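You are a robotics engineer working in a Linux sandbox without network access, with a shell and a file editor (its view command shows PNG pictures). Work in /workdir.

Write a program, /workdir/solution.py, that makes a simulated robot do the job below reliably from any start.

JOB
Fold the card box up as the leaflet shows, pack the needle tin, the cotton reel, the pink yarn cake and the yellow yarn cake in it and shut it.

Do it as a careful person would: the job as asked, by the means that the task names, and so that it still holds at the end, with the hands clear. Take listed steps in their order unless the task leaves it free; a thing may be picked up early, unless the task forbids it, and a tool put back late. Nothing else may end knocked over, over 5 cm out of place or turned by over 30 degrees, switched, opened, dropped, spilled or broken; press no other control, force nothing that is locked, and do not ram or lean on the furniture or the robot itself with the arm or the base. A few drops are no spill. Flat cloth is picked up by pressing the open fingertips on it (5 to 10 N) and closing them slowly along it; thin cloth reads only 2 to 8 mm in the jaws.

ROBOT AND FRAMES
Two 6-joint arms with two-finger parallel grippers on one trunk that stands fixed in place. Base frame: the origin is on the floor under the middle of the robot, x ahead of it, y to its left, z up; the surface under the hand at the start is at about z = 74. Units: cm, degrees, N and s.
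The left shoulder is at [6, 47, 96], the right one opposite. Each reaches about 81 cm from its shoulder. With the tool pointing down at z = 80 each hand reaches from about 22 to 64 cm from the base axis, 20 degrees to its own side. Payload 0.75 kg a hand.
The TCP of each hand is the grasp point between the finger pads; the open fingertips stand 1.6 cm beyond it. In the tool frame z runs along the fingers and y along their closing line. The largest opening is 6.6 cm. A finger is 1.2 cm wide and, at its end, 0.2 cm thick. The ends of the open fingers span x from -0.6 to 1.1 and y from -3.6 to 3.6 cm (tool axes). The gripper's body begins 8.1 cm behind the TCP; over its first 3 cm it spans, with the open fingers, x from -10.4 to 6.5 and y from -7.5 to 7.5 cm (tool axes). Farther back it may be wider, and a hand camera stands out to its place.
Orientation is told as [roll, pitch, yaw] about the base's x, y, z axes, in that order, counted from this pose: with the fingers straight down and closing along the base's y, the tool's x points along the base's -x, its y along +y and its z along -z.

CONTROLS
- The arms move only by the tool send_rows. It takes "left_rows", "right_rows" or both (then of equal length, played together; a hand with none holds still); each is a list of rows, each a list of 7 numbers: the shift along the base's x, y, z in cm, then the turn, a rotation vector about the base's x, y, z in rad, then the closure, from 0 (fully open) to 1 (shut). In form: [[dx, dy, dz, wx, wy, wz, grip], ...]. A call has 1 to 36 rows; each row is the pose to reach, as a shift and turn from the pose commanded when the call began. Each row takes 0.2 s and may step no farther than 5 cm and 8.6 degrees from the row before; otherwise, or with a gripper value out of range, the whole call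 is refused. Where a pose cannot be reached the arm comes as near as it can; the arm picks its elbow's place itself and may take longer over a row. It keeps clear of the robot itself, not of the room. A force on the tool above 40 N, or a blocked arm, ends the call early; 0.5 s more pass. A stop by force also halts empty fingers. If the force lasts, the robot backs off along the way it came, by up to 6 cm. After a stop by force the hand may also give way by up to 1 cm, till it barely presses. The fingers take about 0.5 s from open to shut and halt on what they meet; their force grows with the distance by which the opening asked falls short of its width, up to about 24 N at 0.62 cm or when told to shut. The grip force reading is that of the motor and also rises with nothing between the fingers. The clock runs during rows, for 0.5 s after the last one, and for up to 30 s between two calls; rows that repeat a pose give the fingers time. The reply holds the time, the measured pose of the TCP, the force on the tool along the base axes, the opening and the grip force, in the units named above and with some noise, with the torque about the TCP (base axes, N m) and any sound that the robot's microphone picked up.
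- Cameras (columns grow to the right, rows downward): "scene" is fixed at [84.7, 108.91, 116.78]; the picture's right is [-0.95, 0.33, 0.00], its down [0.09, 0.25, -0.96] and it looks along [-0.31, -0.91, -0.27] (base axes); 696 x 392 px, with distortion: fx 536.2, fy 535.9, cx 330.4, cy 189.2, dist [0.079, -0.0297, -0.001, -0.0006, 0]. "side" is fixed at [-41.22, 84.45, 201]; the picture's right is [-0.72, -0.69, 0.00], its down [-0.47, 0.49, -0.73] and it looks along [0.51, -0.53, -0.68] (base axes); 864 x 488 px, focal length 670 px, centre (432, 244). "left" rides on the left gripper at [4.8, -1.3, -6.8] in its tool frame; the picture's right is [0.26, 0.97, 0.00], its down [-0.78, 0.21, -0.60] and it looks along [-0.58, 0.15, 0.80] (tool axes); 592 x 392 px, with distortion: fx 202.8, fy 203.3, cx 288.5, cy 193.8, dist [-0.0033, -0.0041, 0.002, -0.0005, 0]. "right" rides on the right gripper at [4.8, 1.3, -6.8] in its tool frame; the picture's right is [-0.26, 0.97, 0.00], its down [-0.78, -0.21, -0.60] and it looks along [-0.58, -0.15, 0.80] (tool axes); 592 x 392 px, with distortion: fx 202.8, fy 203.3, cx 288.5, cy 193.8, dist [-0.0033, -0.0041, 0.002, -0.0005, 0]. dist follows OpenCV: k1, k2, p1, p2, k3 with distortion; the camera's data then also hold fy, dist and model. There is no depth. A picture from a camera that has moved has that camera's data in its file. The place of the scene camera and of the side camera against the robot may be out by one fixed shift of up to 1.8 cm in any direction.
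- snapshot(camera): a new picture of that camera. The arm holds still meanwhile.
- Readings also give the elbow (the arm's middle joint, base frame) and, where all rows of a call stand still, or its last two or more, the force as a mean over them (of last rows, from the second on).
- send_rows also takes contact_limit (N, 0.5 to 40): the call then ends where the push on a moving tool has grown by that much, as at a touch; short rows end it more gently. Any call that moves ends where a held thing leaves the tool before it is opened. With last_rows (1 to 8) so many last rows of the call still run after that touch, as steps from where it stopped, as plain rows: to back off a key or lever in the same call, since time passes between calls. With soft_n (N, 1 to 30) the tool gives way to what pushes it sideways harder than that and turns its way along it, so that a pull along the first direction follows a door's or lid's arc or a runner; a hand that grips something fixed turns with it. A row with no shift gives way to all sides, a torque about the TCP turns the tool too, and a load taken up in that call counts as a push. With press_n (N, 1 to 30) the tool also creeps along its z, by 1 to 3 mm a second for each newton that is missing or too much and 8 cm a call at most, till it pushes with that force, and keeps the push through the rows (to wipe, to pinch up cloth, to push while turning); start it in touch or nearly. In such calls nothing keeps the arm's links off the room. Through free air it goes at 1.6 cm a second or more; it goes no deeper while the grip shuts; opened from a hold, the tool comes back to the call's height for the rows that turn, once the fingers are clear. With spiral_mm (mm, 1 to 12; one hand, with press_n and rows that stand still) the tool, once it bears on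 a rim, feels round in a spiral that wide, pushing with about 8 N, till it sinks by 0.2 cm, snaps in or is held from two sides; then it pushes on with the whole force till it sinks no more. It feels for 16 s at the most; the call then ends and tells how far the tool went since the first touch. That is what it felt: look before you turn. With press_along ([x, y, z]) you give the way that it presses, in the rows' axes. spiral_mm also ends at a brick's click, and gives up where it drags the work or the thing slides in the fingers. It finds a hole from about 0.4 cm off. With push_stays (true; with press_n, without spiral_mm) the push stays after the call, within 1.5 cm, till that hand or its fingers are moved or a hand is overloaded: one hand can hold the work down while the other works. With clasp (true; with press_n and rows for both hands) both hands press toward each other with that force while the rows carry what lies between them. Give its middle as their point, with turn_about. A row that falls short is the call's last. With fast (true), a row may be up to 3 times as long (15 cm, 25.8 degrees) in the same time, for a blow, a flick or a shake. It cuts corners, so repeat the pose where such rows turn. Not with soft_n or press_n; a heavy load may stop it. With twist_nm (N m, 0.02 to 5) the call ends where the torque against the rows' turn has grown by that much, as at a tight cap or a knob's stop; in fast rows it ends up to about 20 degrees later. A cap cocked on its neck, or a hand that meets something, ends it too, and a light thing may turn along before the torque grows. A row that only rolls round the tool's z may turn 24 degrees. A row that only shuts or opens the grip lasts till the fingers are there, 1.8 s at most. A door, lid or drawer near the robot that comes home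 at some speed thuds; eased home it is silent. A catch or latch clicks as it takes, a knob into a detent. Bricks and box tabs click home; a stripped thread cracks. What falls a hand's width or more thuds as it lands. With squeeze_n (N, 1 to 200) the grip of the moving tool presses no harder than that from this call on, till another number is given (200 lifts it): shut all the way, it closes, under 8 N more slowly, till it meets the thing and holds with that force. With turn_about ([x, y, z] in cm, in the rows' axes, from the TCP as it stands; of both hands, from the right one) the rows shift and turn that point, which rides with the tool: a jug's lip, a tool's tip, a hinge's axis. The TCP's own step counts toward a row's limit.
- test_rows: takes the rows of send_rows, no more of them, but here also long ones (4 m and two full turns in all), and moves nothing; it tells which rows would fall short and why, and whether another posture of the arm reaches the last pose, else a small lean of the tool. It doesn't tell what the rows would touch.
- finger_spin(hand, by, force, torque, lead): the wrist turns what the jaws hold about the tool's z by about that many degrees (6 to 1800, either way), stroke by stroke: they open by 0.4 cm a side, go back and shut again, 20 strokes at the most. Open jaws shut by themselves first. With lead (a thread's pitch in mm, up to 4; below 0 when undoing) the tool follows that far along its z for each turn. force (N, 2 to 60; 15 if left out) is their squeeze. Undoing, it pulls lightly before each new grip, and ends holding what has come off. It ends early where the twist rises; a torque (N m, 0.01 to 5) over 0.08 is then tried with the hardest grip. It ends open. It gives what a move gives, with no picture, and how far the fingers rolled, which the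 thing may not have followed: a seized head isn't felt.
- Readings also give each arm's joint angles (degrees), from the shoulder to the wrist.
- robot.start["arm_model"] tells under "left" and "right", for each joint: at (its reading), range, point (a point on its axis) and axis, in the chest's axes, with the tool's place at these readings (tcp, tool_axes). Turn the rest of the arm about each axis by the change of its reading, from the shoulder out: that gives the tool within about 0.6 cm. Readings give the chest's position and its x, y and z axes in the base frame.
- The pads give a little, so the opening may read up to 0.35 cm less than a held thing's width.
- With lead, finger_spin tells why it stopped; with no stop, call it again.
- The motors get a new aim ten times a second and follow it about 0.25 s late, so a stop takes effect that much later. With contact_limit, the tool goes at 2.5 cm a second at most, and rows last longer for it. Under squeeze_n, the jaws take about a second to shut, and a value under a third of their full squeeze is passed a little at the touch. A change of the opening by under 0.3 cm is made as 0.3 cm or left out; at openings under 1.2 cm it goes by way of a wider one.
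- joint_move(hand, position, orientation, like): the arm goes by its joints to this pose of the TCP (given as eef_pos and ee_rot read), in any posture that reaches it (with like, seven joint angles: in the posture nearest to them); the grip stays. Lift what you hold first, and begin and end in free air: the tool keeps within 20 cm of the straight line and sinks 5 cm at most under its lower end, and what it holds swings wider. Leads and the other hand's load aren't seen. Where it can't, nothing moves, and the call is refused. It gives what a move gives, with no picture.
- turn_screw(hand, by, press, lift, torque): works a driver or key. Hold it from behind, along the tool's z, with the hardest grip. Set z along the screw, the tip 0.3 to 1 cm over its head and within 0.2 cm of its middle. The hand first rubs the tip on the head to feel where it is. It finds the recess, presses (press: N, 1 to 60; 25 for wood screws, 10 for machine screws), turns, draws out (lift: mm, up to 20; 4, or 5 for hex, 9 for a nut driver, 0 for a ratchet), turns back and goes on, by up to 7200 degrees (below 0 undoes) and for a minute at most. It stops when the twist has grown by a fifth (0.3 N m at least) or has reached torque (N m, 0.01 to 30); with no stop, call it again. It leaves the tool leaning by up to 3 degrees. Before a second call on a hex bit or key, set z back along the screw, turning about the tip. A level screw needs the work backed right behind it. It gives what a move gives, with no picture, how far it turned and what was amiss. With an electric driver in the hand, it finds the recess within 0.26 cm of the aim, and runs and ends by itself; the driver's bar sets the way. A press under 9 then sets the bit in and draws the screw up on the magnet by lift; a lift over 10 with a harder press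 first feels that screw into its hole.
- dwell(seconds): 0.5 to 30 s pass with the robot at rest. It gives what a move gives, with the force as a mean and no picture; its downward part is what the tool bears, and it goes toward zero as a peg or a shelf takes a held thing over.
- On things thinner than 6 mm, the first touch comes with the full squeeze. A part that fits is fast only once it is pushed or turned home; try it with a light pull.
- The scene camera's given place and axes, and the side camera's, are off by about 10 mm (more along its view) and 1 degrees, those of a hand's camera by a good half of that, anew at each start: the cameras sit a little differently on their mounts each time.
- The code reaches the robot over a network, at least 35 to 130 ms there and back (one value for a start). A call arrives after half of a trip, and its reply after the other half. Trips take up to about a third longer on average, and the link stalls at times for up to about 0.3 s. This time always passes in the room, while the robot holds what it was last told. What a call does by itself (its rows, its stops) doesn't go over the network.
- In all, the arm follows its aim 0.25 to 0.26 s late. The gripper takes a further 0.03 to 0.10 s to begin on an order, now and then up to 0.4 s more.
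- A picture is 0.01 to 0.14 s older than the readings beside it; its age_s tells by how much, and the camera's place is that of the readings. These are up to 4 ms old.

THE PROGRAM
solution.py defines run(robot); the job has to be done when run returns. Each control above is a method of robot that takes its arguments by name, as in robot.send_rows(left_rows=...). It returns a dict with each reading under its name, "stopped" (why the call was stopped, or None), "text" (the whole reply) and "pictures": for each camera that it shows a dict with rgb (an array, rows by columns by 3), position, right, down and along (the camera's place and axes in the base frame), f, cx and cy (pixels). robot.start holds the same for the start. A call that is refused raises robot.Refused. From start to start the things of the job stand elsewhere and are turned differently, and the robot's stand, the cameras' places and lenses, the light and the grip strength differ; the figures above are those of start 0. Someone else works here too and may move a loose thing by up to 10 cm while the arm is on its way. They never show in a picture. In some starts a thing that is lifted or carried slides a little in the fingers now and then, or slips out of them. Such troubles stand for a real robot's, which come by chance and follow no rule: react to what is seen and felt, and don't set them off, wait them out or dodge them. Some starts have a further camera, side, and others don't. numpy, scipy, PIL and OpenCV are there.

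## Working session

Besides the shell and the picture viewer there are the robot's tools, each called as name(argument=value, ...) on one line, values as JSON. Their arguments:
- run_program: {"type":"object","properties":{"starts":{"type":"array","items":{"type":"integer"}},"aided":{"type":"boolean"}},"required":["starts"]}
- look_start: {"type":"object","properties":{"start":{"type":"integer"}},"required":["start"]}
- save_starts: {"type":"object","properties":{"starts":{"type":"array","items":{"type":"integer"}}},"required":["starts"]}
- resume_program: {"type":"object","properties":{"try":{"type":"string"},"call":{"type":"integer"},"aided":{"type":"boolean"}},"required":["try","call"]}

Start 0 reads:
time_s: 0.0
left_eef_pos: [34.73, 6.3, 98.87]
left_ee_rot: [1.1, 0.8, -0.3]
left_force: [0.2, 0.0, 0.2]
left_wrist_torque: [-0.01, 0.03, 0.0]
left_opening: 6.6
left_grip_force: 0.0
left_joint angles: [54.8, 30.4, 0.0, 59.7, 0.0, 91.3, 54.5]
left_elbow: [17.69, 30.4, 118.91]
right_eef_pos: [40.33, -21.79, 96.56]
right_ee_rot: [-0.6, 1.0, 0.2]
right_force: [-0.3, -0.2, 0.1]
right_wrist_torque: [-0.02, 0.05, -0.01]
right_opening: 6.6
right_grip_force: 0.0
right_joint angles: [36.2, 15.5, 0.0, 87.6, 0.1, 78.1, 36.0]
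right_elbow: [17.09, -38.9, 123.3]
chest position: [0.0, -0.02, 95.99]
chest axes: [[1.0, 0.0, 0.0], [0.0, 1.0, 0.0], [0.0, 0.0, 1.0]]
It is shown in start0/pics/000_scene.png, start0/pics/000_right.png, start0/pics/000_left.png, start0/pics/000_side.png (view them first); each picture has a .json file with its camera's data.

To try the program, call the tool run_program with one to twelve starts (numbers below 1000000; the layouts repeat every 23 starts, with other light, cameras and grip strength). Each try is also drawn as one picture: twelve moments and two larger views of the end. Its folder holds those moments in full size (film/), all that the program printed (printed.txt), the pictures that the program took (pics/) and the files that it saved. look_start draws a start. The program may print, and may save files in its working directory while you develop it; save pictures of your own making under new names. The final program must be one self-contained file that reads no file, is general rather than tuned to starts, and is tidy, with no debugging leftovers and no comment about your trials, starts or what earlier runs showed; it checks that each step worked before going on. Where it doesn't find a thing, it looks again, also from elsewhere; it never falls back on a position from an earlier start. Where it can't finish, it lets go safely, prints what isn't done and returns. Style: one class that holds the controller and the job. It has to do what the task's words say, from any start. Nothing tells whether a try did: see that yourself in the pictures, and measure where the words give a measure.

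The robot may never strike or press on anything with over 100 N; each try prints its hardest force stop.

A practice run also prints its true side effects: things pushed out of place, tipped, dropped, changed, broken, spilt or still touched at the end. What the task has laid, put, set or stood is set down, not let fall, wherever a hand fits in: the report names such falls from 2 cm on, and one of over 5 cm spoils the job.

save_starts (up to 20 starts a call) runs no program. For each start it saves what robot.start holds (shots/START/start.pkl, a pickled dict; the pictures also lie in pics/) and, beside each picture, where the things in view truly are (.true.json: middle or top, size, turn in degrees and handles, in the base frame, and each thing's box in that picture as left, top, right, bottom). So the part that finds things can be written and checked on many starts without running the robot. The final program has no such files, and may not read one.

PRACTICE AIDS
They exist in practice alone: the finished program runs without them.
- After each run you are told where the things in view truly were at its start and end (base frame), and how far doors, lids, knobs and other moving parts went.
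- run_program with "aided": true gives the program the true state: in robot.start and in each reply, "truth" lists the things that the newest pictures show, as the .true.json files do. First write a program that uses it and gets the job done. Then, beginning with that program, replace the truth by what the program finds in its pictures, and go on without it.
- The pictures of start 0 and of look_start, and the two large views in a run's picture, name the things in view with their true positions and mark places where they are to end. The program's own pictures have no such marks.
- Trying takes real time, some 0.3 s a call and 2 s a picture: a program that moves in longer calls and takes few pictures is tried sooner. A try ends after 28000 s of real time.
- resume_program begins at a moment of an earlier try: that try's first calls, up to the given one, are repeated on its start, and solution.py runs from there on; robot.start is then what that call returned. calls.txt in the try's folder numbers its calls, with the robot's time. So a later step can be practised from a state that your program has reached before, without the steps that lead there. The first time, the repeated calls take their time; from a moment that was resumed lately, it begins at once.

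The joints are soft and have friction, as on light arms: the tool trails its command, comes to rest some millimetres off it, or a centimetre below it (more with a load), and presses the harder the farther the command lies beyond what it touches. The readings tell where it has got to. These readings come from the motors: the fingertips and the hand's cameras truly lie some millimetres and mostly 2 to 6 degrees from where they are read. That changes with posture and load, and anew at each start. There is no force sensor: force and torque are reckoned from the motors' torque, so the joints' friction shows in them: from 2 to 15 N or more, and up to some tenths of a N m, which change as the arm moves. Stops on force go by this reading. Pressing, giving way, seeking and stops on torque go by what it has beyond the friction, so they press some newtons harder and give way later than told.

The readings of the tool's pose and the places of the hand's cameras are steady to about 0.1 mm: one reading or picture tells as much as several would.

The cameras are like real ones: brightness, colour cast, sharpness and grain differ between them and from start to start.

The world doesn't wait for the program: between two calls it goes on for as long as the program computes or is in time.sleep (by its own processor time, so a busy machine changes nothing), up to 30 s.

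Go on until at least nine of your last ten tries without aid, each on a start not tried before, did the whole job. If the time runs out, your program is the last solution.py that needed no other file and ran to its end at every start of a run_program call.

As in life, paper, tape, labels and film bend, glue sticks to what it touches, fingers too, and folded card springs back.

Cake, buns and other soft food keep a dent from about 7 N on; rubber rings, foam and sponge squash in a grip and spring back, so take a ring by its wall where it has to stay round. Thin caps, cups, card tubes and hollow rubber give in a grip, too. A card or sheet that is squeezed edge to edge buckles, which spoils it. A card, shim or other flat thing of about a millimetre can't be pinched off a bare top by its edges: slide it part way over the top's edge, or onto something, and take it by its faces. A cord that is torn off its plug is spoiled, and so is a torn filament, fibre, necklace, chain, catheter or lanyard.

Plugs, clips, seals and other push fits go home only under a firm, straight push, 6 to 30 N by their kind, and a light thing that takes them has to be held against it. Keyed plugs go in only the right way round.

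```bash
cd /workdir; ls -laR . | head -50; cat start0/pics/*.json; nproc; free -g; python3 -c "import cv2, scipy, numpy; print(cv2.__version__, scipy.__version__, numpy.__version__)"
```

```text
.:
total 16
drwxr-xr-x  4 agent agent 4096 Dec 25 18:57 .
drwxr-xr-x 22 root  root  4096 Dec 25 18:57 ..
drwxr-xr-x  2 agent agent 4096 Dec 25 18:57 pics
drwxr-xr-x  3 agent agent 4096 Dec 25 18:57 start0

./pics:
total 8
drwxr-xr-x 2 agent agent 4096 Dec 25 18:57 .
drwxr-xr-x 4 agent agent 4096 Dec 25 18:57 ..

./start0:
total 12
drwxr-xr-x 3 agent agent 4096 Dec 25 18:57 .
drwxr-xr-x 4 agent agent 4096 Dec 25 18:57 ..
drwxr-xr-x 2 agent agent 4096 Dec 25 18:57 pics

./start0/pics:
total 1676
drwxr-xr-x 2 agent agent   4096 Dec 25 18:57 .
drwxr-xr-x 3 agent agent   4096 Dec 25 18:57 ..
-rw-r--r-- 1 agent agent    273 Jan  1  1970 000_left.json
-rw-r--r-- 1 agent agent 374754 Jan  1  1970 000_left.png
-rw-r--r-- 1 agent agent    275 Jan  1  1970 000_right.json
-rw-r--r-- 1 agent agent 290289 Jan  1  1970 000_right.png
-rw-r--r-- 1 agent agent    273 Jan  1  1970 000_scene.json
-rw-r--r-- 1 agent agent 348308 Jan  1  1970 000_scene.png
-rw-r--r-- 1 agent agent    196 Jan  1  1970 000_side.json
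-rw-r--r-- 1 agent agent 670572 Jan  1  1970 000_side.png
{"position": [30.08, 4.92, 105.54], "right": [-0.2502, 0.968, 0.0221], "down": [0.7852, 0.1895, 0.5895], "along": [0.5665, 0.1649, -0.8074], "f": 202.8, "cx": 288.5, "cy": 193.8, "fy": 203.3, "dist": [-0.0033, -0.0041, 0.002, -0.0005, 0], "model": "radial", "age_s": 0.107}{"position": [35.7, -20.47, 103.3], "right": [0.2538, 0.9671, -0.016], "down": [0.7863, -0.1967, 0.5856], "along": [0.5632, -0.1612, -0.8104], "f": 202.8, "cx": 288.5, "cy": 193.8, "fy": 203.3, "dist": [-0.0033, -0.0041, 0.002, -0.0005, 0], "model": "radial", "age_s": 0.125}{"position": [84.7, 108.91, 116.78], "right": [-0.9452, 0.3265, 0.0], "down": [0.0868, 0.2512, -0.964], "along": [-0.3147, -0.9112, -0.2657], "f": 536.2, "cx": 330.4, "cy": 189.2, "fy": 535.9, "dist": [0.079, -0.0297, -0.001, -0.0006, 0], "model": "radial", "age_s": 0.103}{"position": [-41.22, 84.45, 201.0], "right": [-0.7202, -0.6938, 0.0], "down": [-0.4711, 0.489, -0.7341], "along": [0.5093, -0.5287, -0.6791], "f": 670.4, "cx": 432.0, "cy": 244.0, "age_s": 0.107}2
               total        used        free      shared  buff/cache   available
Mem:               3           0           3           0           0           3
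Swap:              0           0           0
4.12.0 1.16.1 2.3.5
```

View /workdir/start0/pics/000_scene.png

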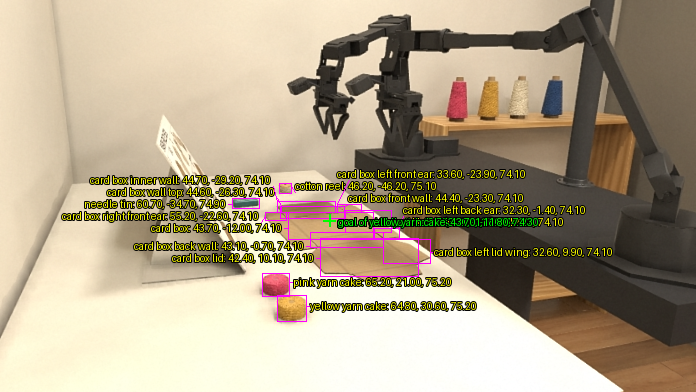

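View /workdir/start0/pics/000_right.png

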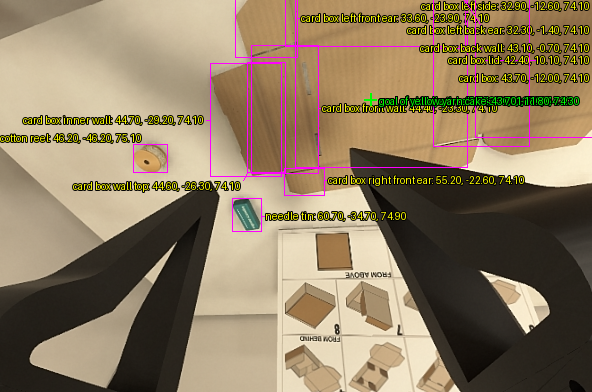

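View /workdir/start0/pics/000_left.png

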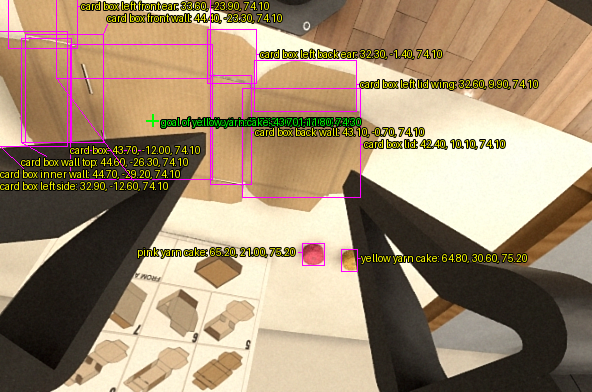

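View /workdir/start0/pics/000_side.png

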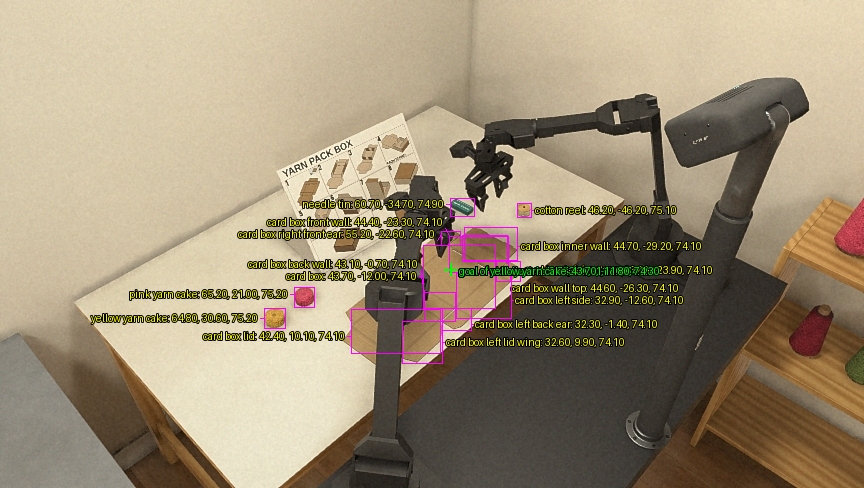

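save_starts(starts=[0,1,2,3,4,5,6,7,8,9,10,11])

```text
shots/0: start.pkl, pics/000_scene.true.json, pics/000_right.true.json, pics/000_left.true.json, pics/000_side.true.json
shots/1: start.pkl, pics/000_scene.true.json, pics/000_right.true.json, pics/000_left.true.json, pics/000_side.true.json
shots/2: start.pkl, pics/000_scene.true.json, pics/000_right.true.json, pics/000_left.true.json, pics/000_side.true.json
shots/3: start.pkl, pics/000_scene.true.json, pics/000_right.true.json, pics/000_left.true.json, pics/000_side.true.json
shots/4: start.pkl, pics/000_scene.true.json, pics/000_right.true.json, pics/000_left.true.json, pics/000_side.true.json
shots/5: start.pkl, pics/000_scene.true.json, pics/000_right.true.json, pics/000_left.true.json, pics/000_side.true.json
shots/6: start.pkl, pics/000_scene.true.json, pics/000_right.true.json, pics/000_left.true.json, pics/000_side.true.json
shots/7: start.pkl, pics/000_scene.true.json, pics/000_right.true.json, pics/000_left.true.json, pics/000_side.true.json
shots/8: start.pkl, pics/000_scene.true.json, pics/000_right.true.json, pics/000_left.true.json, pics/000_side.true.json
shots/9: start.pkl, pics/000_scene.true.json, pics/000_right.true.json, pics/000_left.true.json, pics/000_side.true.json
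shots/10: start.pkl, pics/000_scene.true.json, pics/000_right.true.json, pics/000_left.true.json, pics/000_side.true.json
shots/11: start.pkl, pics/000_scene.true.json, pics/000_right.true.json, pics/000_left.true.json, pics/000_side.true.json
```

```bash
cd /workdir; ls -R shots/0 shots/1; cat shots/0/pics/000_side.true.json; echo; python3 -c "
import pickle
d=pickle.load(open('shots/0/start.pkl','rb'))
for k,v in d.items():
    if k=='pictures':
        for c,p in v.items():
            print(c,{a:(b if a!='rgb' else b.shape) for a,b in p.items()})
    else: print(k,repr(v))
"
```

```text
shots/0:
pics
start.pkl

shots/0/pics:
000_left.json
000_left.png
000_left.true.json
000_right.json
000_right.png
000_right.true.json
000_scene.json
000_scene.png
000_scene.true.json
000_side.json
000_side.png
000_side.true.json

shots/1:
pics
start.pkl

shots/1/pics:
000_left.json
000_left.png
000_left.true.json
000_right.json
000_right.png
000_right.true.json
000_scene.json
000_scene.png
000_scene.true.json
000_side.json
000_side.png
000_side.true.json
{"time_s": 0.0, "things": [{"name": "card box", "centre": [43.7, -12.0, 74.1], "size": [16.3, 17.3, 0.3], "yaw": 3.0, "tilt": 0, "foot_top_z": [74.0, 74.3], "box": [423, 245, 495, 308]}, {"name": "needle tin", "centre": [60.7, -34.7, 74.9], "size": [7.0, 3.0, 1.8], "yaw": 4.0, "tilt": 0, "foot_top_z": [74.0, 75.8], "box": [450, 198, 474, 216]}, {"name": "card box inside", "top": [43.7, -11.8, 74.3], "size": [13.6, 13.6], "yaw": 3.0}, {"name": "cotton reel", "centre": [46.2, -46.2, 75.1], "size": [4.0, 4.0, 2.3], "yaw": 86.0, "tilt": 0, "foot_top_z": [74.0, 76.3], "box": [517, 203, 531, 217]}, {"name": "pink yarn cake", "centre": [65.2, 21.0, 75.2], "size": [4.8, 4.8, 2.4], "yaw": 3.0, "tilt": 0, "foot_top_z": [74.0, 76.4], "box": [294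, 287, 314, 307]}, {"name": "yellow yarn cake", "centre": [64.8, 30.6, 75.2], "size": [4.8, 4.8, 2.4], "yaw": 90.0, "tilt": 0, "foot_top_z": [74.0, 76.4], "box": [264, 308, 285, 328]}, {"name": "card box front wall", "centre": [44.4, -23.3, 74.1], "moves": "turns", "axis": [-1.0, -0.06, 0.0], "pivot": [44.2, -20.6, 74.1], "now": -0.0, "shut_open": [90.0, 0.0], "box": [449, 236, 508, 272]}, {"name": "card box wall top", "centre": [44.6, -26.3, 74.1], "moves": "turns", "axis": [-1.0, -0.06, 0.0], "pivot": [44.6, -25.9, 74.1], "now": -0.0, "shut_open": [90.0, 0.0], "box": [462, 235, 507, 261]}, {"name": "card box left front ear", "centre": [33.6, -23.9, 74.1], "handles": [[34.8, -26.1, 74.1]], "moves": "turns", "axis": [-1.0, -0.06, 0.0], "pivot": [33.4, -20.9, 74.1], "now": -0.0, "shut_open": [90.0, 0.0], "box": [496, 261, 520, 281]}, {"name": "card box inner wall", "centre": [44.7, -29.2, 74.1], "handles": [[44.9, -31.0, 74.1]], "moves": "turns", "axis": [-1.0, -0.06, 0.0], "pivot": [44.6, -26.6, 74.1], "now": -0.0, "shut_open": [90.0, 0.0], "box": [464, 227, 517, 260]}, {"name": "card box left lid wing", "centre": [32.6, 9.9, 74.1], "handles": [[30.9, 11.0, 74.1]], "moves": "turns", "axis": [-0.06, 1.0, 0.0], "pivot": [34.7, 9.7, 74.1], "now": 0.0, "shut_open": [90.0, 0.0], "box": [402, 321, 442, 363]}, {"name": "card box left side", "centre": [32.9, -12.6, 74.1], "moves": "turns", "axis": [-0.06, 1.0, 0.0], "pivot": [35.6, -12.5, 74.1], "now": -0.0, "shut_open": [90.0, 0.0], "box": [456, 273, 511, 318]}, {"name": "card box left back ear", "centre": [32.3, -1.4, 74.1], "handles": [[33.2, 0.9, 74.1]], "moves": "turns", "axis": [1.0, 0.06, 0.0], "pivot": [32.4, -4.3, 74.1], "now": 0.0, "shut_open": [90.0, 0.0], "box": [442, 308, 471, 330]}, {"name": "card box lid", "centre":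 [42.4, 10.1, 74.1], "moves": "turns", "axis": [1.0, 0.06, 0.0], "pivot": [42.9, 1.9, 74.1], "now": 0.0, "shut_open": [90.0, 0.0], "box": [351, 309, 440, 353]}, {"name": "card box right front ear", "centre": [55.2, -22.6, 74.1], "handles": [[54.9, -24.9, 74.1]], "moves": "turns", "axis": [-1.0, -0.06, 0.0], "pivot": [55.1, -19.6, 74.1], "now": -0.0, "shut_open": [90.0, 0.0], "box": [441, 231, 460, 245]}, {"name": "card box back wall", "centre": [43.1, -0.7, 74.1], "moves": "turns", "axis": [1.0, 0.06, 0.0], "pivot": [43.2, -3.3, 74.1], "now": -0.0, "shut_open": [90.0, 0.0], "box": [424, 292, 455, 321]}]}
stopped None
text 'time_s: 0.0\nleft_eef_pos: [34.73, 6.3, 98.87]\nleft_ee_rot: [1.1, 0.8, -0.3]\nleft_force: [0.2, 0.0, 0.2]\nleft_wrist_torque: [-0.01, 0.03, 0.0]\nleft_opening: 6.6\nleft_grip_force: 0.0\nleft_joint angles: [54.8, 30.4, 0.0, 59.7, 0.0, 91.3, 54.5]\nleft_elbow: [17.69, 30.4, 118.91]\nright_eef_pos: [40.33, -21.79, 96.56]\nright_ee_rot: [-0.6, 1.0, 0.2]\nright_force: [-0.3, -0.2, 0.1]\nright_wrist_torque: [-0.02, 0.05, -0.01]\nright_opening: 6.6\nright_grip_force: 0.0\nright_joint angles: [36.2, 15.5, 0.0, 87.6, 0.1, 78.1, 36.0]\nright_elbow: [17.09, -38.9, 123.3]\nchest position: [0.0, -0.02, 95.99]\nchest axes: [[1.0, 0.0, 0.0], [0.0, 1.0, 0.0], [0.0, 0.0, 1.0]]'
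time_s 0.0
left_eef_pos [34.73, 6.3, 98.87]
left_ee_rot [1.1, 0.8, -0.3]
left_force [0.2, 0.0, 0.2]
left_wrist_torque [-0.01, 0.03, 0.0]
left_opening 6.6
left_grip_force 0.0
left_joint angles [54.8, 30.4, 0.0, 59.7, 0.0, 91.3, 54.5]
left_elbow [17.69, 30.4, 118.91]
right_eef_pos [40.33, -21.79, 96.56]
right_ee_rot [-0.6, 1.0, 0.2]
right_force [-0.3, -0.2, 0.1]
right_wrist_torque [-0.02, 0.05, -0.01]
right_opening 6.6
right_grip_force 0.0
right_joint angles [36.2, 15.5, 0.0, 87.6, 0.1, 78.1, 36.0]
right_elbow [17.09, -38.9, 123.3]
chest position [0.0, -0.02, 95.99]
chest axes [[1.0, 0.0, 0.0], [0.0, 1.0, 0.0], [0.0, 0.0, 1.0]]
scene {'position': array([ 84.7 , 108.91, 116.78]), 'right': array([-0.9452,  0.3265,  0.    ]), 'down': array([ 0.0868,  0.2512, -0.964 ]), 'along': array([-0.3147, -0.9112, -0.2657]), 'f': 536.2, 'cx': 330.4, 'cy': 189.2, 'fy': 535.9, 'dist': array([ 0.079 , -0.0297, -0.001 , -0.0006,  0.    ]), 'model': 'radial', 'age_s': 0.103, 'rgb': (392, 696, 3)}
right {'position': array([ 35.7 , -20.47, 103.3 ]), 'right': array([ 0.2538,  0.9671, -0.016 ]), 'down': array([ 0.7863, -0.1967,  0.5856]), 'along': array([ 0.5632, -0.1612, -0.8104]), 'f': 202.8, 'cx': 288.5, 'cy': 193.8, 'fy': 203.3, 'dist': array([-0.0033, -0.0041,  0.002 , -0.0005,  0.    ]), 'model': 'radial', 'age_s': 0.125, 'rgb': (392, 592, 3)}
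left {'position': array([ 30.08,   4.92, 105.54]), 'right': array([-0.2502,  0.968 ,  0.0221]), 'down': array([0.7852, 0.1895, 0.5895]), 'along': array([ 0.5665,  0.1649, -0.8074]), 'f': 202.8, 'cx': 288.5, 'cy': 193.8, 'fy': 203.3, 'dist': array([-0.0033, -0.0041,  0.002 , -0.0005,  0.    ]), 'model': 'radial', 'age_s': 0.107, 'rgb': (392, 592, 3)}
side {'position': array([-41.22,  84.45, 201.  ]), 'right': array([-0.7202, -0.6938,  0.    ]), 'down': array([-0.4711,  0.489 , -0.7341]), 'along': array([ 0.5093, -0.5287, -0.6791]), 'f': 670.4, 'cx': 432.0, 'cy': 244.0, 'age_s': 0.107, 'rgb': (488, 864, 3)}
arm_model {'left': {'at': [54.79, 30.41, 0.0, 59.67, 0.01, 91.34, 54.47], 'range': [[-175.0, 175.0], [-104.0, 70.0], [0.0, 0.0], [2.0, 178.0], [-175.0, 175.0], [-105.0, 126.0], [-175.0, 175.0]], 'point': [[6.0, 47.0, -4.8], [6.0, 47.0, 0.0], [6.0, 47.0, 0.0], [17.72, 30.4, 22.86], [29.25, 14.06, 22.83], [35.02, 5.88, 22.82], [34.87, 6.1, 12.34]], 'axis': [[0.0, 0.0, -1.0], [0.817, 0.5766, 0.0], [0.0, 0.0, 0.0], [0.817, 0.5766, 0.0], [-0.5766, 0.817, 0.0014], [0.817, 0.5766, -0.0001], [0.0143, -0.0201, 0.9997]], 'slides': [False, False, False, False, False, False, False], 'tcp': [34.74, 6.29, 2.85], 'tool_axes': [[-0.9999, 0.0047, 0.0136], [0.005, 0.9998, 0.0201], [-0.0135, 0.0201, -0.9997]]}, 'right': {'at': [36.25, 15.54, 0.0, 87.55, 0.09, 78.12, 36.0], 'range': [[-175.0, 175.0], [-104.0, 70.0], [0.0, 0.0], [2.0, 178.0], [-175.0, 175.0], [-105.0, 126.0], [-175.0, 175.0]], 'point': [[6.0, -47.0, -4.8], [6.0, -47.0, 0.0], [6.0, -47.0, 0.0], [17.11, -38.86, 27.31], [32.82, -27.34, 22.78], [40.67, -21.58, 20.51], [40.49, -21.7, 10.04]], 'axis': [[0.0, 0.0, 1.0], [-0.5913, 0.8065, 0.0], [0.0, 0.0, 0.0], [-0.5913, 0.8065, 0.0], [0.7855, 0.5759, -0.2265], [-0.591, 0.8067, 0.0015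], [-0.018, -0.0113, -0.9998]], 'slides': [False, False, False, False, False, False, False], 'tcp': [40.32, -21.8, 0.54], 'tool_axes': [[-0.9998, -0.0031, 0.0172], [-0.0032, 0.9999, -0.0113], [-0.0172, -0.0113, -0.9998]]}}
```

save_starts(starts=[12,13,14,15,16,17,18,19,20,21,22])

```text
shots/12: start.pkl, pics/000_scene.true.json, pics/000_right.true.json, pics/000_left.true.json, pics/000_side.true.json
shots/13: start.pkl, pics/000_scene.true.json, pics/000_right.true.json, pics/000_left.true.json, pics/000_side.true.json
shots/14: start.pkl, pics/000_scene.true.json, pics/000_right.true.json, pics/000_left.true.json, pics/000_side.true.json
shots/15: start.pkl, pics/000_scene.true.json, pics/000_right.true.json, pics/000_left.true.json, pics/000_side.true.json
shots/16: start.pkl, pics/000_scene.true.json, pics/000_right.true.json, pics/000_left.true.json, pics/000_side.true.json
shots/17: start.pkl, pics/000_scene.true.json, pics/000_right.true.json, pics/000_left.true.json, pics/000_side.true.json
shots/18: start.pkl, pics/000_scene.true.json, pics/000_right.true.json, pics/000_left.true.json, pics/000_side.true.json
shots/19: start.pkl, pics/000_scene.true.json, pics/000_right.true.json, pics/000_left.true.json, pics/000_side.true.json
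shots/20: start.pkl, pics/000_scene.true.json, pics/000_right.true.json, pics/000_left.true.json, pics/000_side.true.json
shots/21: start.pkl, pics/000_scene.true.json, pics/000_right.true.json, pics/000_left.true.json, pics/000_side.true.json
shots/22: start.pkl, pics/000_scene.true.json, pics/000_right.true.json, pics/000_left.true.json, pics/000_side.true.json
```

```bash
cd /workdir; cat > summ.py <<'E'
import json,glob,pickle
for s in range(23):
    T={}
    for f in glob.glob(f'shots/{s}/pics/*.true.json'):
        for t in json.load(open(f))['things']:
            T[t['name']]=t
    d=pickle.load(open(f'shots/{s}/start.pkl','rb'))
    print(s,[k for k in d if k in('scene','side','left','right')],d['left_eef_pos'],d['right_eef_pos'],d['chest position'])
    for n,t in T.items():
        if 'moves' not in t: print('   ',n,t.get('centre',t.get('top')),t['size'],t['yaw'])
    if s<2:
        for n,t in T.items():
            if 'moves' in t: print('   ',{k:v for k,v in t.items() if k!='box'})
E
python3 summ.py
```

```text
0 [] [34.73, 6.3, 98.87] [40.33, -21.79, 96.56] [0.0, -0.02, 95.99]
    card box [43.7, -12.0, 74.1] [16.3, 17.3, 0.3] 3.0
    needle tin [60.7, -34.7, 74.9] [7.0, 3.0, 1.8] 4.0
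    card box inside [43.7, -11.8, 74.3] [13.6, 13.6] 3.0
    cotton reel [46.2, -46.2, 75.1] [4.0, 4.0, 2.3] 86.0
    pink yarn cake [65.2, 21.0, 75.2] [4.8, 4.8, 2.4] 3.0
    yellow yarn cake [64.8, 30.6, 75.2] [4.8, 4.8, 2.4] 90.0
    {'name': 'card box front wall', 'centre': [44.4, -23.3, 74.1], 'moves': 'turns', 'axis': [-1.0, -0.06, 0.0], 'pivot': [44.2, -20.6, 74.1], 'now': -0.0, 'shut_open': [90.0, 0.0]}
    {'name': 'card box wall top', 'centre': [44.6, -26.3, 74.1], 'moves': 'turns', 'axis': [-1.0, -0.06, 0.0], 'pivot': [44.6, -25.9, 74.1], 'now': -0.0, 'shut_open': [90.0, 0.0]}
    {'name': 'card box left front ear', 'centre': [33.6, -23.9, 74.1], 'handles': [[34.8, -26.1, 74.1]], 'moves': 'turns', 'axis': [-1.0, -0.06, 0.0], 'pivot': [33.4, -20.9, 74.1], 'now': -0.0, 'shut_open': [90.0, 0.0]}
    {'name': 'card box inner wall', 'centre': [44.7, -29.2, 74.1], 'handles': [[44.9, -31.0, 74.1]], 'moves': 'turns', 'axis': [-1.0, -0.06, 0.0], 'pivot': [44.6, -26.6, 74.1], 'now': -0.0, 'shut_open': [90.0, 0.0]}
    {'name': 'card box left lid wing', 'centre': [32.6, 9.9, 74.1], 'handles': [[30.9, 11.0, 74.1]], 'moves': 'turns', 'axis': [-0.06, 1.0, 0.0], 'pivot': [34.7, 9.7, 74.1], 'now': 0.0, 'shut_open': [90.0, 0.0]}
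    {'name': 'card box left side', 'centre': [32.9, -12.6, 74.1], 'moves': 'turns', 'axis': [-0.06, 1.0, 0.0], 'pivot': [35.6, -12.5, 74.1], 'now': -0.0, 'shut_open': [90.0, 0.0]}
    {'name': 'card box left back ear', 'centre': [32.3, -1.4, 74.1], 'handles': [[33.2, 0.9, 74.1]], 'moves': 'turns', 'axis': [1.0, 0.06, 0.0], 'pivot': [32.4, -4.3, 74.1], 'now': 0.0, 'shut_open': [90.0, 0.0]}
    {'name': 'card box lid', 'centre': [42.4, 10.1, 74.1], 'moves': 'turns', 'axis': [1.0, 0.06, 0.0], 'pivot': [42.9, 1.9, 74.1], 'now': 0.0, 'shut_open': [90.0, 0.0]}
    {'name': 'card box right front ear', 'centre': [55.2, -22.6, 74.1], 'handles': [[54.9, -24.9, 74.1]], 'moves': 'turns', 'axis': [-1.0, -0.06, 0.0], 'pivot': [55.1, -19.6, 74.1], 'now': -0.0, 'shut_open': [90.0, 0.0]}
    {'name': 'card box back wall', 'centre': [43.1, -0.7, 74.1], 'moves': 'turns', 'axis': [1.0, 0.06, 0.0], 'pivot': [43.2, -3.3, 74.1], 'now': -0.0, 'shut_open': [90.0, 0.0]}
1 [] [28.44, 5.08, 106.33] [42.22, -31.11, 96.64] [-0.03, -0.02, 96.0]
    card box [37.2, -12.1, 74.1] [16.3, 17.3, 0.3] -26.0
    needle tin [63.1, -44.8, 74.9] [7.0, 3.0, 1.8] 88.0
    card box inside [37.2, -12.0, 74.3] [13.6, 13.6] -26.0
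    cotton reel [29.6, -52.9, 75.1] [4.0, 4.0, 2.3] 71.0
    pink yarn cake [29.4, 35.9, 75.2] [4.8, 4.8, 2.4] -159.0
    yellow yarn cake [49.1, 31.1, 75.2] [4.8, 4.8, 2.4] 105.0
    {'name': 'card box right front ear', 'centre': [41.9, -27.0, 74.1], 'handles': [[40.5, -28.8, 74.1]], 'moves': 'turns', 'axis': [-0.9, 0.44, 0.0], 'pivot': [43.2, -24.4, 74.1], 'now': -0.0, 'shut_open': [90.0, 0.0]}
    {'name': 'card box wall top', 'centre': [30.8, -25.0, 74.1], 'moves': 'turns', 'axis': [-0.9, 0.44, 0.0], 'pivot': [31.0, -24.7, 74.1], 'now': -0.0, 'shut_open': [90.0, 0.0]}
    {'name': 'card box inner wall', 'centre': [29.5, -27.6, 74.1], 'handles': [[28.7, -29.2, 74.1]], 'moves': 'turns', 'axis': [-0.9, 0.44, 0.0], 'pivot': [30.7, -25.3, 74.1], 'now': -0.0, 'shut_open': [90.0, 0.0]}
    {'name': 'card box front wall', 'centre': [32.2, -22.3, 74.1], 'moves': 'turns', 'axis': [-0.9, 0.44, 0.0], 'pivot': [33.3, -19.9, 74.1], 'now': -0.0, 'shut_open': [90.0, 0.0]}
    {'name': 'card box right side', 'centre': [46.9, -16.9, 74.1], 'moves': 'turns', 'axis': [-0.44, -0.9, 0.0], 'pivot': [44.5, -15.7, 74.1], 'now': -0.0, 'shut_open': [90.0, 0.0]}
    {'name': 'card box left back ear', 'centre': [32.4, 2.7, 74.1], 'handles': [[34.4, 4.3, 74.1]], 'moves': 'turns', 'axis': [0.9, -0.44, 0.0], 'pivot': [31.1, 0.1, 74.1], 'now': 0.0, 'shut_open': [90.0, 0.0]}
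    {'name': 'card box left front ear', 'centre': [22.5, -17.5, 74.1], 'handles': [[22.4, -19.9, 74.1]], 'moves': 'turns', 'axis': [-0.9, 0.44, 0.0], 'pivot': [23.7, -14.8, 74.1], 'now': -0.0, 'shut_open': [90.0, 0.0]}
    {'name': 'card box left lid wing', 'centre': [38.3, 12.3, 74.1], 'handles': [[37.4, 14.2, 74.1]], 'moves': 'turns', 'axis': [0.44, 0.9, 0.0], 'pivot': [40.0, 11.1, 74.1], 'now': 0.0, 'shut_open': [90.0, 0.0]}
    {'name': 'card box right back ear', 'centre': [51.8, -6.8, 74.1], 'handles': [[52.4, -4.6, 74.1]], 'moves': 'turns', 'axis': [0.9, -0.44, 0.0], 'pivot': [50.6, -9.5, 74.1], 'now': 0.0, 'shut_open': [90.0, 0.0]}
    {'name': 'card box left side', 'centre': [27.5, -7.3, 74.1], 'moves': 'turns', 'axis': [0.44, 0.9, 0.0], 'pivot': [29.9, -8.5, 74.1], 'now': -0.0, 'shut_open': [90.0, 0.0]}
2 [] [34.32, 8.14, 101.5] [32.52, -13.87, 100.96] [0.02, -0.01, 96.0]
    card box [33.6, -9.8, 74.1] [16.3, 17.3, 0.3] -33.0
    needle tin [41.6, -38.2, 74.9] [7.0, 3.0, 1.8] 164.0
    card box inside [33.7, -9.7, 74.3] [13.6, 13.6] -33.0
    cotton reel [43.4, -31.2, 75.1] [4.0, 4.0, 2.3] 33.0
    pink yarn cake [24.9, 36.3, 75.2] [4.8, 4.8, 2.4] 159.0
    yellow yarn cake [58.9, 34.7, 75.2] [4.8, 4.8, 2.4] -163.0
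3 [] [27.64, 8.55, 105.47] [30.61, -17.7, 106.29] [0.01, 0.01, 96.01]
    card box [35.4, -10.5, 74.1] [16.3, 17.3, 0.3] -29.0
    needle tin [54.4, -44.3, 74.9] [7.0, 3.0, 1.8] -45.0
    card box inside [35.5, -10.4, 74.3] [13.6, 13.6] -29.0
    cotton reel [23.6, -45.3, 75.1] [4.0, 4.0, 2.3] -12.0
    pink yarn cake [62.4, 29.5, 75.2] [4.8, 4.8, 2.4] -52.0
    yellow yarn cake [32.9, 36.5, 75.2] [4.8, 4.8, 2.4] 48.0
4 [] [28.21, 6.35, 105.95] [35.88, -27.54, 99.76] [-0.03, 0.02, 96.01]
    card box [46.9, -14.5, 74.1] [16.3, 17.3, 0.3] 6.0
    needle tin [45.5, -46.3, 74.9] [7.0, 3.0, 1.8] 17.0
    card box inside [46.8, -14.3, 74.3] [13.6, 13.6] 6.0
    cotton reel [29.3, -47.2, 75.1] [4.0, 4.0, 2.3] -135.0
    pink yarn cake [39.2, 30.6, 75.2] [4.8, 4.8, 2.4] 61.0
    yellow yarn cake [64.1, 23.2, 75.2] [4.8, 4.8, 2.4] -98.0
5 [] [32.56, 13.85, 104.11] [38.67, -15.5, 98.08] [0.0, -0.0, 96.0]
    card box [39.2, -5.4, 74.1] [16.3, 17.3, 0.3] 1.0
    needle tin [43.2, -33.1, 74.9] [7.0, 3.0, 1.8] -23.0
    card box inside [39.2, -5.3, 74.3] [13.6, 13.6] 1.0
    cotton reel [59.0, -24.3, 75.1] [4.0, 4.0, 2.3] -43.0
    pink yarn cake [40.4, 35.3, 75.2] [4.8, 4.8, 2.4] -104.0
    yellow yarn cake [54.2, 32.4, 75.2] [4.8, 4.8, 2.4] 89.0
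6 [] [33.12, 12.54, 105.29] [37.75, -17.63, 96.83] [-0.0, 0.0, 95.99]
    card box [44.0, -10.1, 74.1] [16.3, 17.3, 0.3] 171.0
    needle tin [58.7, -46.3, 74.9] [7.0, 3.0, 1.8] -111.0
    card box inside [44.0, -10.2, 74.3] [13.6, 13.6] 171.0
    cotton reel [24.2, -21.4, 75.1] [4.0, 4.0, 2.3] 126.0
    pink yarn cake [38.4, 36.7, 75.2] [4.8, 4.8, 2.4] 55.0
    yellow yarn cake [57.1, 36.7, 75.2] [4.8, 4.8, 2.4] -28.0
7 [] [37.63, 18.17, 98.07] [32.96, -12.59, 104.18] [0.01, 0.01, 96.0]
    card box [44.6, 0.3, 74.1] [16.3, 17.3, 0.3] 165.0
    needle tin [41.3, -40.2, 74.9] [7.0, 3.0, 1.8] -38.0
    card box inside [44.6, 0.1, 74.3] [13.6, 13.6] 165.0
    cotton reel [61.6, -49.1, 75.1] [4.0, 4.0, 2.3] -64.0
    pink yarn cake [56.4, 37.5, 75.2] [4.8, 4.8, 2.4] -92.0
    yellow yarn cake [36.2, 40.5, 75.2] [4.8, 4.8, 2.4] -41.0
8 [] [32.93, 12.89, 100.37] [43.94, -26.18, 98.03] [0.0, 0.0, 96.01]
    card box [37.1, -7.4, 74.1] [16.3, 17.3, 0.3] 3.0
    needle tin [38.4, -37.9, 74.9] [7.0, 3.0, 1.8] -144.0
    card box inside [37.1, -7.2, 74.3] [13.6, 13.6] 3.0
    cotton reel [26.9, -43.0, 75.1] [4.0, 4.0, 2.3] -108.0
    pink yarn cake [34.9, 33.6, 75.2] [4.8, 4.8, 2.4] -70.0
    yellow yarn cake [40.0, 47.9, 75.2] [4.8, 4.8, 2.4] 56.0
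9 [] [35.64, 21.78, 105.65] [26.13, -12.56, 107.3] [-0.01, -0.0, 96.01]
    card box [34.3, -6.3, 74.1] [16.3, 17.3, 0.3] -36.0
    needle tin [36.0, -35.1, 74.9] [7.0, 3.0, 1.8] 119.0
    card box inside [34.4, -6.1, 74.3] [13.6, 13.6] -36.0
    cotton reel [58.5, -22.2, 75.1] [4.0, 4.0, 2.3] -101.0
    pink yarn cake [42.9, 34.2, 75.2] [4.8, 4.8, 2.4] 32.0
    yellow yarn cake [42.4, 55.5, 75.2] [4.8, 4.8, 2.4] -6.0
10 [] [38.05, 17.26, 97.54] [32.89, -12.71, 100.01] [0.01, 0.0, 96.01]
    card box [39.5, -4.7, 74.1] [16.3, 17.3, 0.3] 26.0
    needle tin [34.4, -43.9, 74.9] [7.0, 3.0, 1.8] -5.0
    card box inside [39.5, -4.6, 74.3] [13.6, 13.6] 26.0
    cotton reel [30.7, -26.4, 75.1] [4.0, 4.0, 2.3] 158.0
    pink yarn cake [32.2, 38.4, 75.2] [4.8, 4.8, 2.4] 127.0
    yellow yarn cake [48.1, 39.0, 75.2] [4.8, 4.8, 2.4] -121.0
11 [] [34.89, 27.21, 96.78] [33.36, -11.68, 103.44] [0.0, 0.01, 96.01]
    card box [34.2, 4.4, 74.1] [16.3, 17.3, 0.3] 11.0
    needle tin [35.8, -35.1, 74.9] [7.0, 3.0, 1.8] -16.0
    card box inside [34.2, 4.6, 74.3] [13.6, 13.6] 11.0
    cotton reel [36.9, -21.2, 75.1] [4.0, 4.0, 2.3] -39.0
    pink yarn cake [28.7, 49.5, 75.2] [4.8, 4.8, 2.4] 146.0
    yellow yarn cake [47.9, 32.3, 75.2] [4.8, 4.8, 2.4] 23.0
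12 [] [32.86, 12.91, 98.24] [36.23, -20.79, 105.01] [-0.0, -0.02, 96.0]
    card box [41.5, -0.7, 74.1] [16.3, 17.3, 0.3] 23.0
    needle tin [42.6, -35.3, 74.9] [7.0, 3.0, 1.8] 62.0
    card box inside [41.4, -0.6, 74.3] [13.6, 13.6] 23.0
    cotton reel [50.9, -46.1, 75.1] [4.0, 4.0, 2.3] -140.0
    pink yarn cake [48.8, 33.5, 75.2] [4.8, 4.8, 2.4] 65.0
    yellow yarn cake [65.1, 24.0, 75.2] [4.8, 4.8, 2.4] 110.0
13 [] [33.88, 9.9, 96.8] [36.7, -19.89, 99.41] [0.01, -0.01, 95.98]
    card box [48.0, -6.8, 74.1] [16.3, 17.3, 0.3] 9.0
    needle tin [54.8, -49.4, 74.9] [7.0, 3.0, 1.8] -87.0
    card box inside [48.0, -6.6, 74.3] [13.6, 13.6] 9.0
    cotton reel [45.8, -49.7, 75.1] [4.0, 4.0, 2.3] -146.0
    pink yarn cake [52.1, 33.3, 75.2] [4.8, 4.8, 2.4] -133.0
    yellow yarn cake [40.9, 45.8, 75.2] [4.8, 4.8, 2.4] 18.0
14 [] [34.65, 6.7, 98.13] [35.4, -22.26, 106.9] [0.01, -0.01, 95.99]
    card box [42.7, -5.1, 74.1] [16.3, 17.3, 0.3] 28.0
    needle tin [58.9, -45.1, 74.9] [7.0, 3.0, 1.8] -73.0
    card box inside [42.6, -5.0, 74.3] [13.6, 13.6] 28.0
    cotton reel [48.8, -44.0, 75.1] [4.0, 4.0, 2.3] 59.0
    pink yarn cake [37.9, 32.8, 75.2] [4.8, 4.8, 2.4] 105.0
    yellow yarn cake [50.4, 27.4, 75.2] [4.8, 4.8, 2.4] 143.0
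15 [] [27.89, 7.86, 106.84] [43.9, -29.71, 100.54] [0.01, -0.0, 96.01]
    card box [42.5, -13.3, 74.1] [16.3, 17.3, 0.3] 9.0
    needle tin [45.7, -49.3, 74.9] [7.0, 3.0, 1.8] -98.0
    card box inside [42.5, -13.1, 74.3] [13.6, 13.6] 9.0
    cotton reel [59.7, -27.3, 75.1] [4.0, 4.0, 2.3] -81.0
    pink yarn cake [36.2, 38.3, 75.2] [4.8, 4.8, 2.4] -116.0
    yellow yarn cake [59.0, 33.3, 75.2] [4.8, 4.8, 2.4] 8.0
16 [] [28.33, 5.81, 106.42] [43.75, -29.88, 96.83] [-0.0, -0.0, 96.0]
    card box [34.5, -7.6, 74.1] [16.3, 17.3, 0.3] 6.0
    needle tin [30.8, -47.4, 74.9] [7.0, 3.0, 1.8] -91.0
    card box inside [34.4, -7.5, 74.3] [13.6, 13.6] 6.0
    cotton reel [52.3, -47.3, 75.1] [4.0, 4.0, 2.3] 37.0
    pink yarn cake [37.8, 38.3, 75.2] [4.8, 4.8, 2.4] -174.0
    yellow yarn cake [56.1, 28.6, 75.2] [4.8, 4.8, 2.4] 143.0
17 [] [34.13, 9.15, 103.36] [36.75, -19.77, 100.88] [-0.0, -0.01, 96.02]
    card box [42.6, -10.6, 74.1] [16.3, 17.3, 0.3] 5.0
    needle tin [46.7, -40.2, 74.9] [7.0, 3.0, 1.8] 160.0
    card box inside [42.6, -10.4, 74.3] [13.6, 13.6] 5.0
    cotton reel [73.4, -42.8, 75.1] [4.0, 4.0, 2.3] 125.0
    pink yarn cake [68.1, 30.2, 75.2] [4.8, 4.8, 2.4] 175.0
    yellow yarn cake [52.5, 33.1, 75.2] [4.8, 4.8, 2.4] 77.0
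18 [] [32.72, 13.52, 103.58] [37.96, -17.18, 98.22] [-0.01, 0.0, 96.0]
    card box [34.1, -6.0, 74.1] [16.3, 17.3, 0.3] 7.0
    needle tin [43.1, -38.1, 74.9] [7.0, 3.0, 1.8] -24.0
    card box inside [34.0, -5.9, 74.3] [13.6, 13.6] 7.0
    cotton reel [57.8, -33.6, 75.1] [4.0, 4.0, 2.3] -144.0
    pink yarn cake [53.7, 36.9, 75.2] [4.8, 4.8, 2.4] -73.0
    yellow yarn cake [28.3, 36.7, 75.2] [4.8, 4.8, 2.4] 173.0
19 [] [34.5, 7.58, 103.61] [36.26, -20.69, 103.89] [0.01, 0.0, 95.99]
    card box [47.6, -6.5, 74.1] [16.3, 17.3, 0.3] 23.0
    needle tin [35.8, -37.3, 74.9] [7.0, 3.0, 1.8] 43.0
    card box inside [47.5, -6.3, 74.3] [13.6, 13.6] 23.0
    cotton reel [44.4, -54.8, 75.1] [4.0, 4.0, 2.3] -119.0
    pink yarn cake [35.6, 34.2, 75.2] [4.8, 4.8, 2.4] -163.0
    yellow yarn cake [43.5, 31.2, 75.2] [4.8, 4.8, 2.4] -83.0
20 [] [39.85, 12.31, 96.69] [31.97, -15.1, 103.51] [-0.01, 0.0, 96.01]
    card box [44.6, -5.7, 74.1] [16.3, 17.3, 0.3] 30.0
    needle tin [38.0, -52.7, 74.9] [7.0, 3.0, 1.8] -40.0
    card box inside [44.5, -5.6, 74.3] [13.6, 13.6] 30.0
    cotton reel [33.6, -27.4, 75.1] [4.0, 4.0, 2.3] -159.0
    pink yarn cake [40.8, 30.3, 75.2] [4.8, 4.8, 2.4] 178.0
    yellow yarn cake [53.9, 30.2, 75.2] [4.8, 4.8, 2.4] -136.0
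21 [] [33.54, 11.0, 97.34] [32.62, -13.47, 104.76] [0.01, 0.0, 96.01]
    card box [32.4, -4.6, 74.1] [16.3, 17.3, 0.3] 13.0
    needle tin [48.5, -35.7, 74.9] [7.0, 3.0, 1.8] 121.0
    card box inside [32.3, -4.4, 74.3] [13.6, 13.6] 13.0
    cotton reel [32.7, -36.1, 75.1] [4.0, 4.0, 2.3] -59.0
    pink yarn cake [40.5, 50.4, 75.2] [4.8, 4.8, 2.4] 80.0
    yellow yarn cake [36.0, 33.2, 75.2] [4.8, 4.8, 2.4] -22.0
22 [] [33.05, 12.58, 103.29] [27.63, -8.46, 106.84] [-0.0, -0.0, 96.01]
    card box [37.8, -3.7, 74.1] [16.3, 17.3, 0.3] 6.0
    needle tin [51.7, -31.6, 74.9] [7.0, 3.0, 1.8] 37.0
    card box inside [37.8, -3.5, 74.3] [13.6, 13.6] 6.0
    cotton reel [25.4, -32.7, 75.1] [4.0, 4.0, 2.3] 152.0
    pink yarn cake [54.2, 33.6, 75.2] [4.8, 4.8, 2.4] -103.0
    yellow yarn cake [45.9, 42.2, 75.2] [4.8, 4.8, 2.4] -101.0
```

```bash
cd /workdir; mkdir -p v; python3 -c "
import pickle,cv2,numpy as np
for c in ['side','scene','left','right']:
    ims=[]
    for s in range(23):
        d=pickle.load(open(f'shots/{s}/start.pkl','rb'))
        if c in d: 
            im=cv2.resize(d[c]['rgb'],(500,300),interpolation=cv2.INTER_AREA)
        else: im=np.zeros((300,500,3),np.uint8)
        cv2.putText(im,str(s),(5,25),0,0.8,(255,0,0),2)
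        ims.append(im)
    ims.append(ims[0]*0)
    for k in range(2):
        m=np.vstack([np.hstack(ims[k*12+i*3:k*12+i*3+3]) for i in range(4)])
        cv2.imwrite(f'v/all_{c}{k}.png',m[:,:,::-1])
"
```

```text
(no output)
```

```bash
cd /workdir; python3 -c "
import pickle,cv2,numpy as np
d=pickle.load(open('shots/0/start.pkl','rb'));print(d.keys())
for c in ['side','scene','left','right']:
    ims=[]
    for s in range(23):
        d=pickle.load(open(f'shots/{s}/start.pkl','rb'))['pictures']
        if c in d: 
            if c=='side' or c=='scene': print(s,c,d[c]['position'],d[c]['rgb'].shape,d[c]['f'])
            im=cv2.resize(d[c]['rgb'],(500,300),interpolation=cv2.INTER_AREA)
        else: im=np.zeros((300,500,3),np.uint8)
        cv2.putText(im,str(s),(5,25),0,0.8,(255,0,0),2)
        ims.append(im)
    ims.append(ims[0]*0)
    for k in range(2):
        m=np.vstack([np.hstack(ims[k*12+i*3:k*12+i*3+3]) for i in range(4)])
        cv2.imwrite(f'v/all_{c}{k}.png',m[:,:,::-1])
"
```

```text
dict_keys(['stopped', 'text', 'time_s', 'left_eef_pos', 'left_ee_rot', 'left_force', 'left_wrist_torque', 'left_opening', 'left_grip_force', 'left_joint angles', 'left_elbow', 'right_eef_pos', 'right_ee_rot', 'right_force', 'right_wrist_torque', 'right_opening', 'right_grip_force', 'right_joint angles', 'right_elbow', 'chest position', 'chest axes', 'pictures', 'arm_model'])
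0 side [-41.22  84.45 201.  ] (488, 864, 3) 670.4
1 side [ -6.69 -57.03 162.23] (488, 864, 3) 514.9
2 side [ 76.21  41.28 161.  ] (488, 864, 3) 465.2
3 side [-60.05  79.15 211.86] (488, 864, 3) 670.4
4 side [-34.94  71.76 224.08] (488, 864, 3) 670.4
5 side [-23.46  82.74 148.82] (488, 864, 3) 670.4
6 side [ 74.87  62.97 146.13] (488, 864, 3) 466.8
7 side [ 46.06  80.5  149.43] (488, 864, 3) 499.7
8 side [ 63.08  71.12 157.61] (488, 864, 3) 451.6
9 side [ 19.17  89.31 138.04] (488, 864, 3) 515.0
10 side [-22.24  58.89 185.98] (488, 864, 3) 670.4
11 side [ 69.04  59.73 161.66] (488, 864, 3) 488.9
12 side [ 74.11 -73.73 139.18] (488, 864, 3) 534.2
13 side [-26.48  77.32 170.66] (488, 864, 3) 670.4
14 side [ 37.88 -78.59 146.82] (488, 864, 3) 486.3
15 side [ 90.39  18.25 165.38] (488, 864, 3) 554.4
16 side [ 35.64  54.42 160.81] (488, 864, 3) 408.9
17 side [ 85.54 -59.29 153.94] (488, 864, 3) 442.2
18 side [ 76.18  51.76 152.39] (488, 864, 3) 525.6
19 side [-45.3   57.79 220.87] (488, 864, 3) 670.4
20 side [-20.72  68.61 174.38] (488, 864, 3) 670.4
21 side [ 83.51 -34.63 158.51] (488, 864, 3) 607.6
22 side [ 18.99   2.42 186.37] (488, 864, 3) 581.5
0 scene [ 84.7  108.91 116.78] (392, 696, 3) 536.2
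1 scene [-15.01 101.02 142.22] (392, 696, 3) 536.2
2 scene [ 27.24  83.31 124.64] (392, 696, 3) 498.1
3 scene [ 38.19  87.03 126.81] (392, 696, 3) 491.3
4 scene [ 85.75  67.42 122.69] (392, 696, 3) 477.3
5 scene [ 20.08  80.2  106.59] (392, 696, 3) 519.2
6 scene [  4.52  81.44 127.35] (392, 696, 3) 536.2
7 scene [ 32.26 130.03 119.77] (392, 696, 3) 536.2
8 scene [  3.38  90.29 128.97] (392, 696, 3) 511.8
9 scene [ 72.29 131.38 109.97] (392, 696, 3) 536.2
10 scene [  3.18  75.97 126.69] (392, 696, 3) 524.6
11 scene [  9.38  95.91 106.22] (392, 696, 3) 534.1
12 scene [ 12.99  75.13 109.18] (392, 696, 3) 505.4
13 scene [ 14.7   84.89 122.63] (392, 696, 3) 456.5
14 scene [ 49.57  79.16 111.26] (392, 696, 3) 503.9
15 scene [  5.31  74.48 117.11] (392, 696, 3) 470.4
16 scene [ 23.71  83.16 109.71] (392, 696, 3) 489.0
17 scene [  1.25 103.95 136.64] (392, 696, 3) 536.2
18 scene [ 15.16  80.96 127.54] (392, 696, 3) 497.7
19 scene [-31.46  42.96 113.5 ] (392, 696, 3) 536.2
20 scene [  9.58  74.71 116.54] (392, 696, 3) 536.2
21 scene [ 36.12  93.69 120.01] (392, 696, 3) 461.4
22 scene [ 77.81  83.79 121.11] (392, 696, 3) 496.0
```

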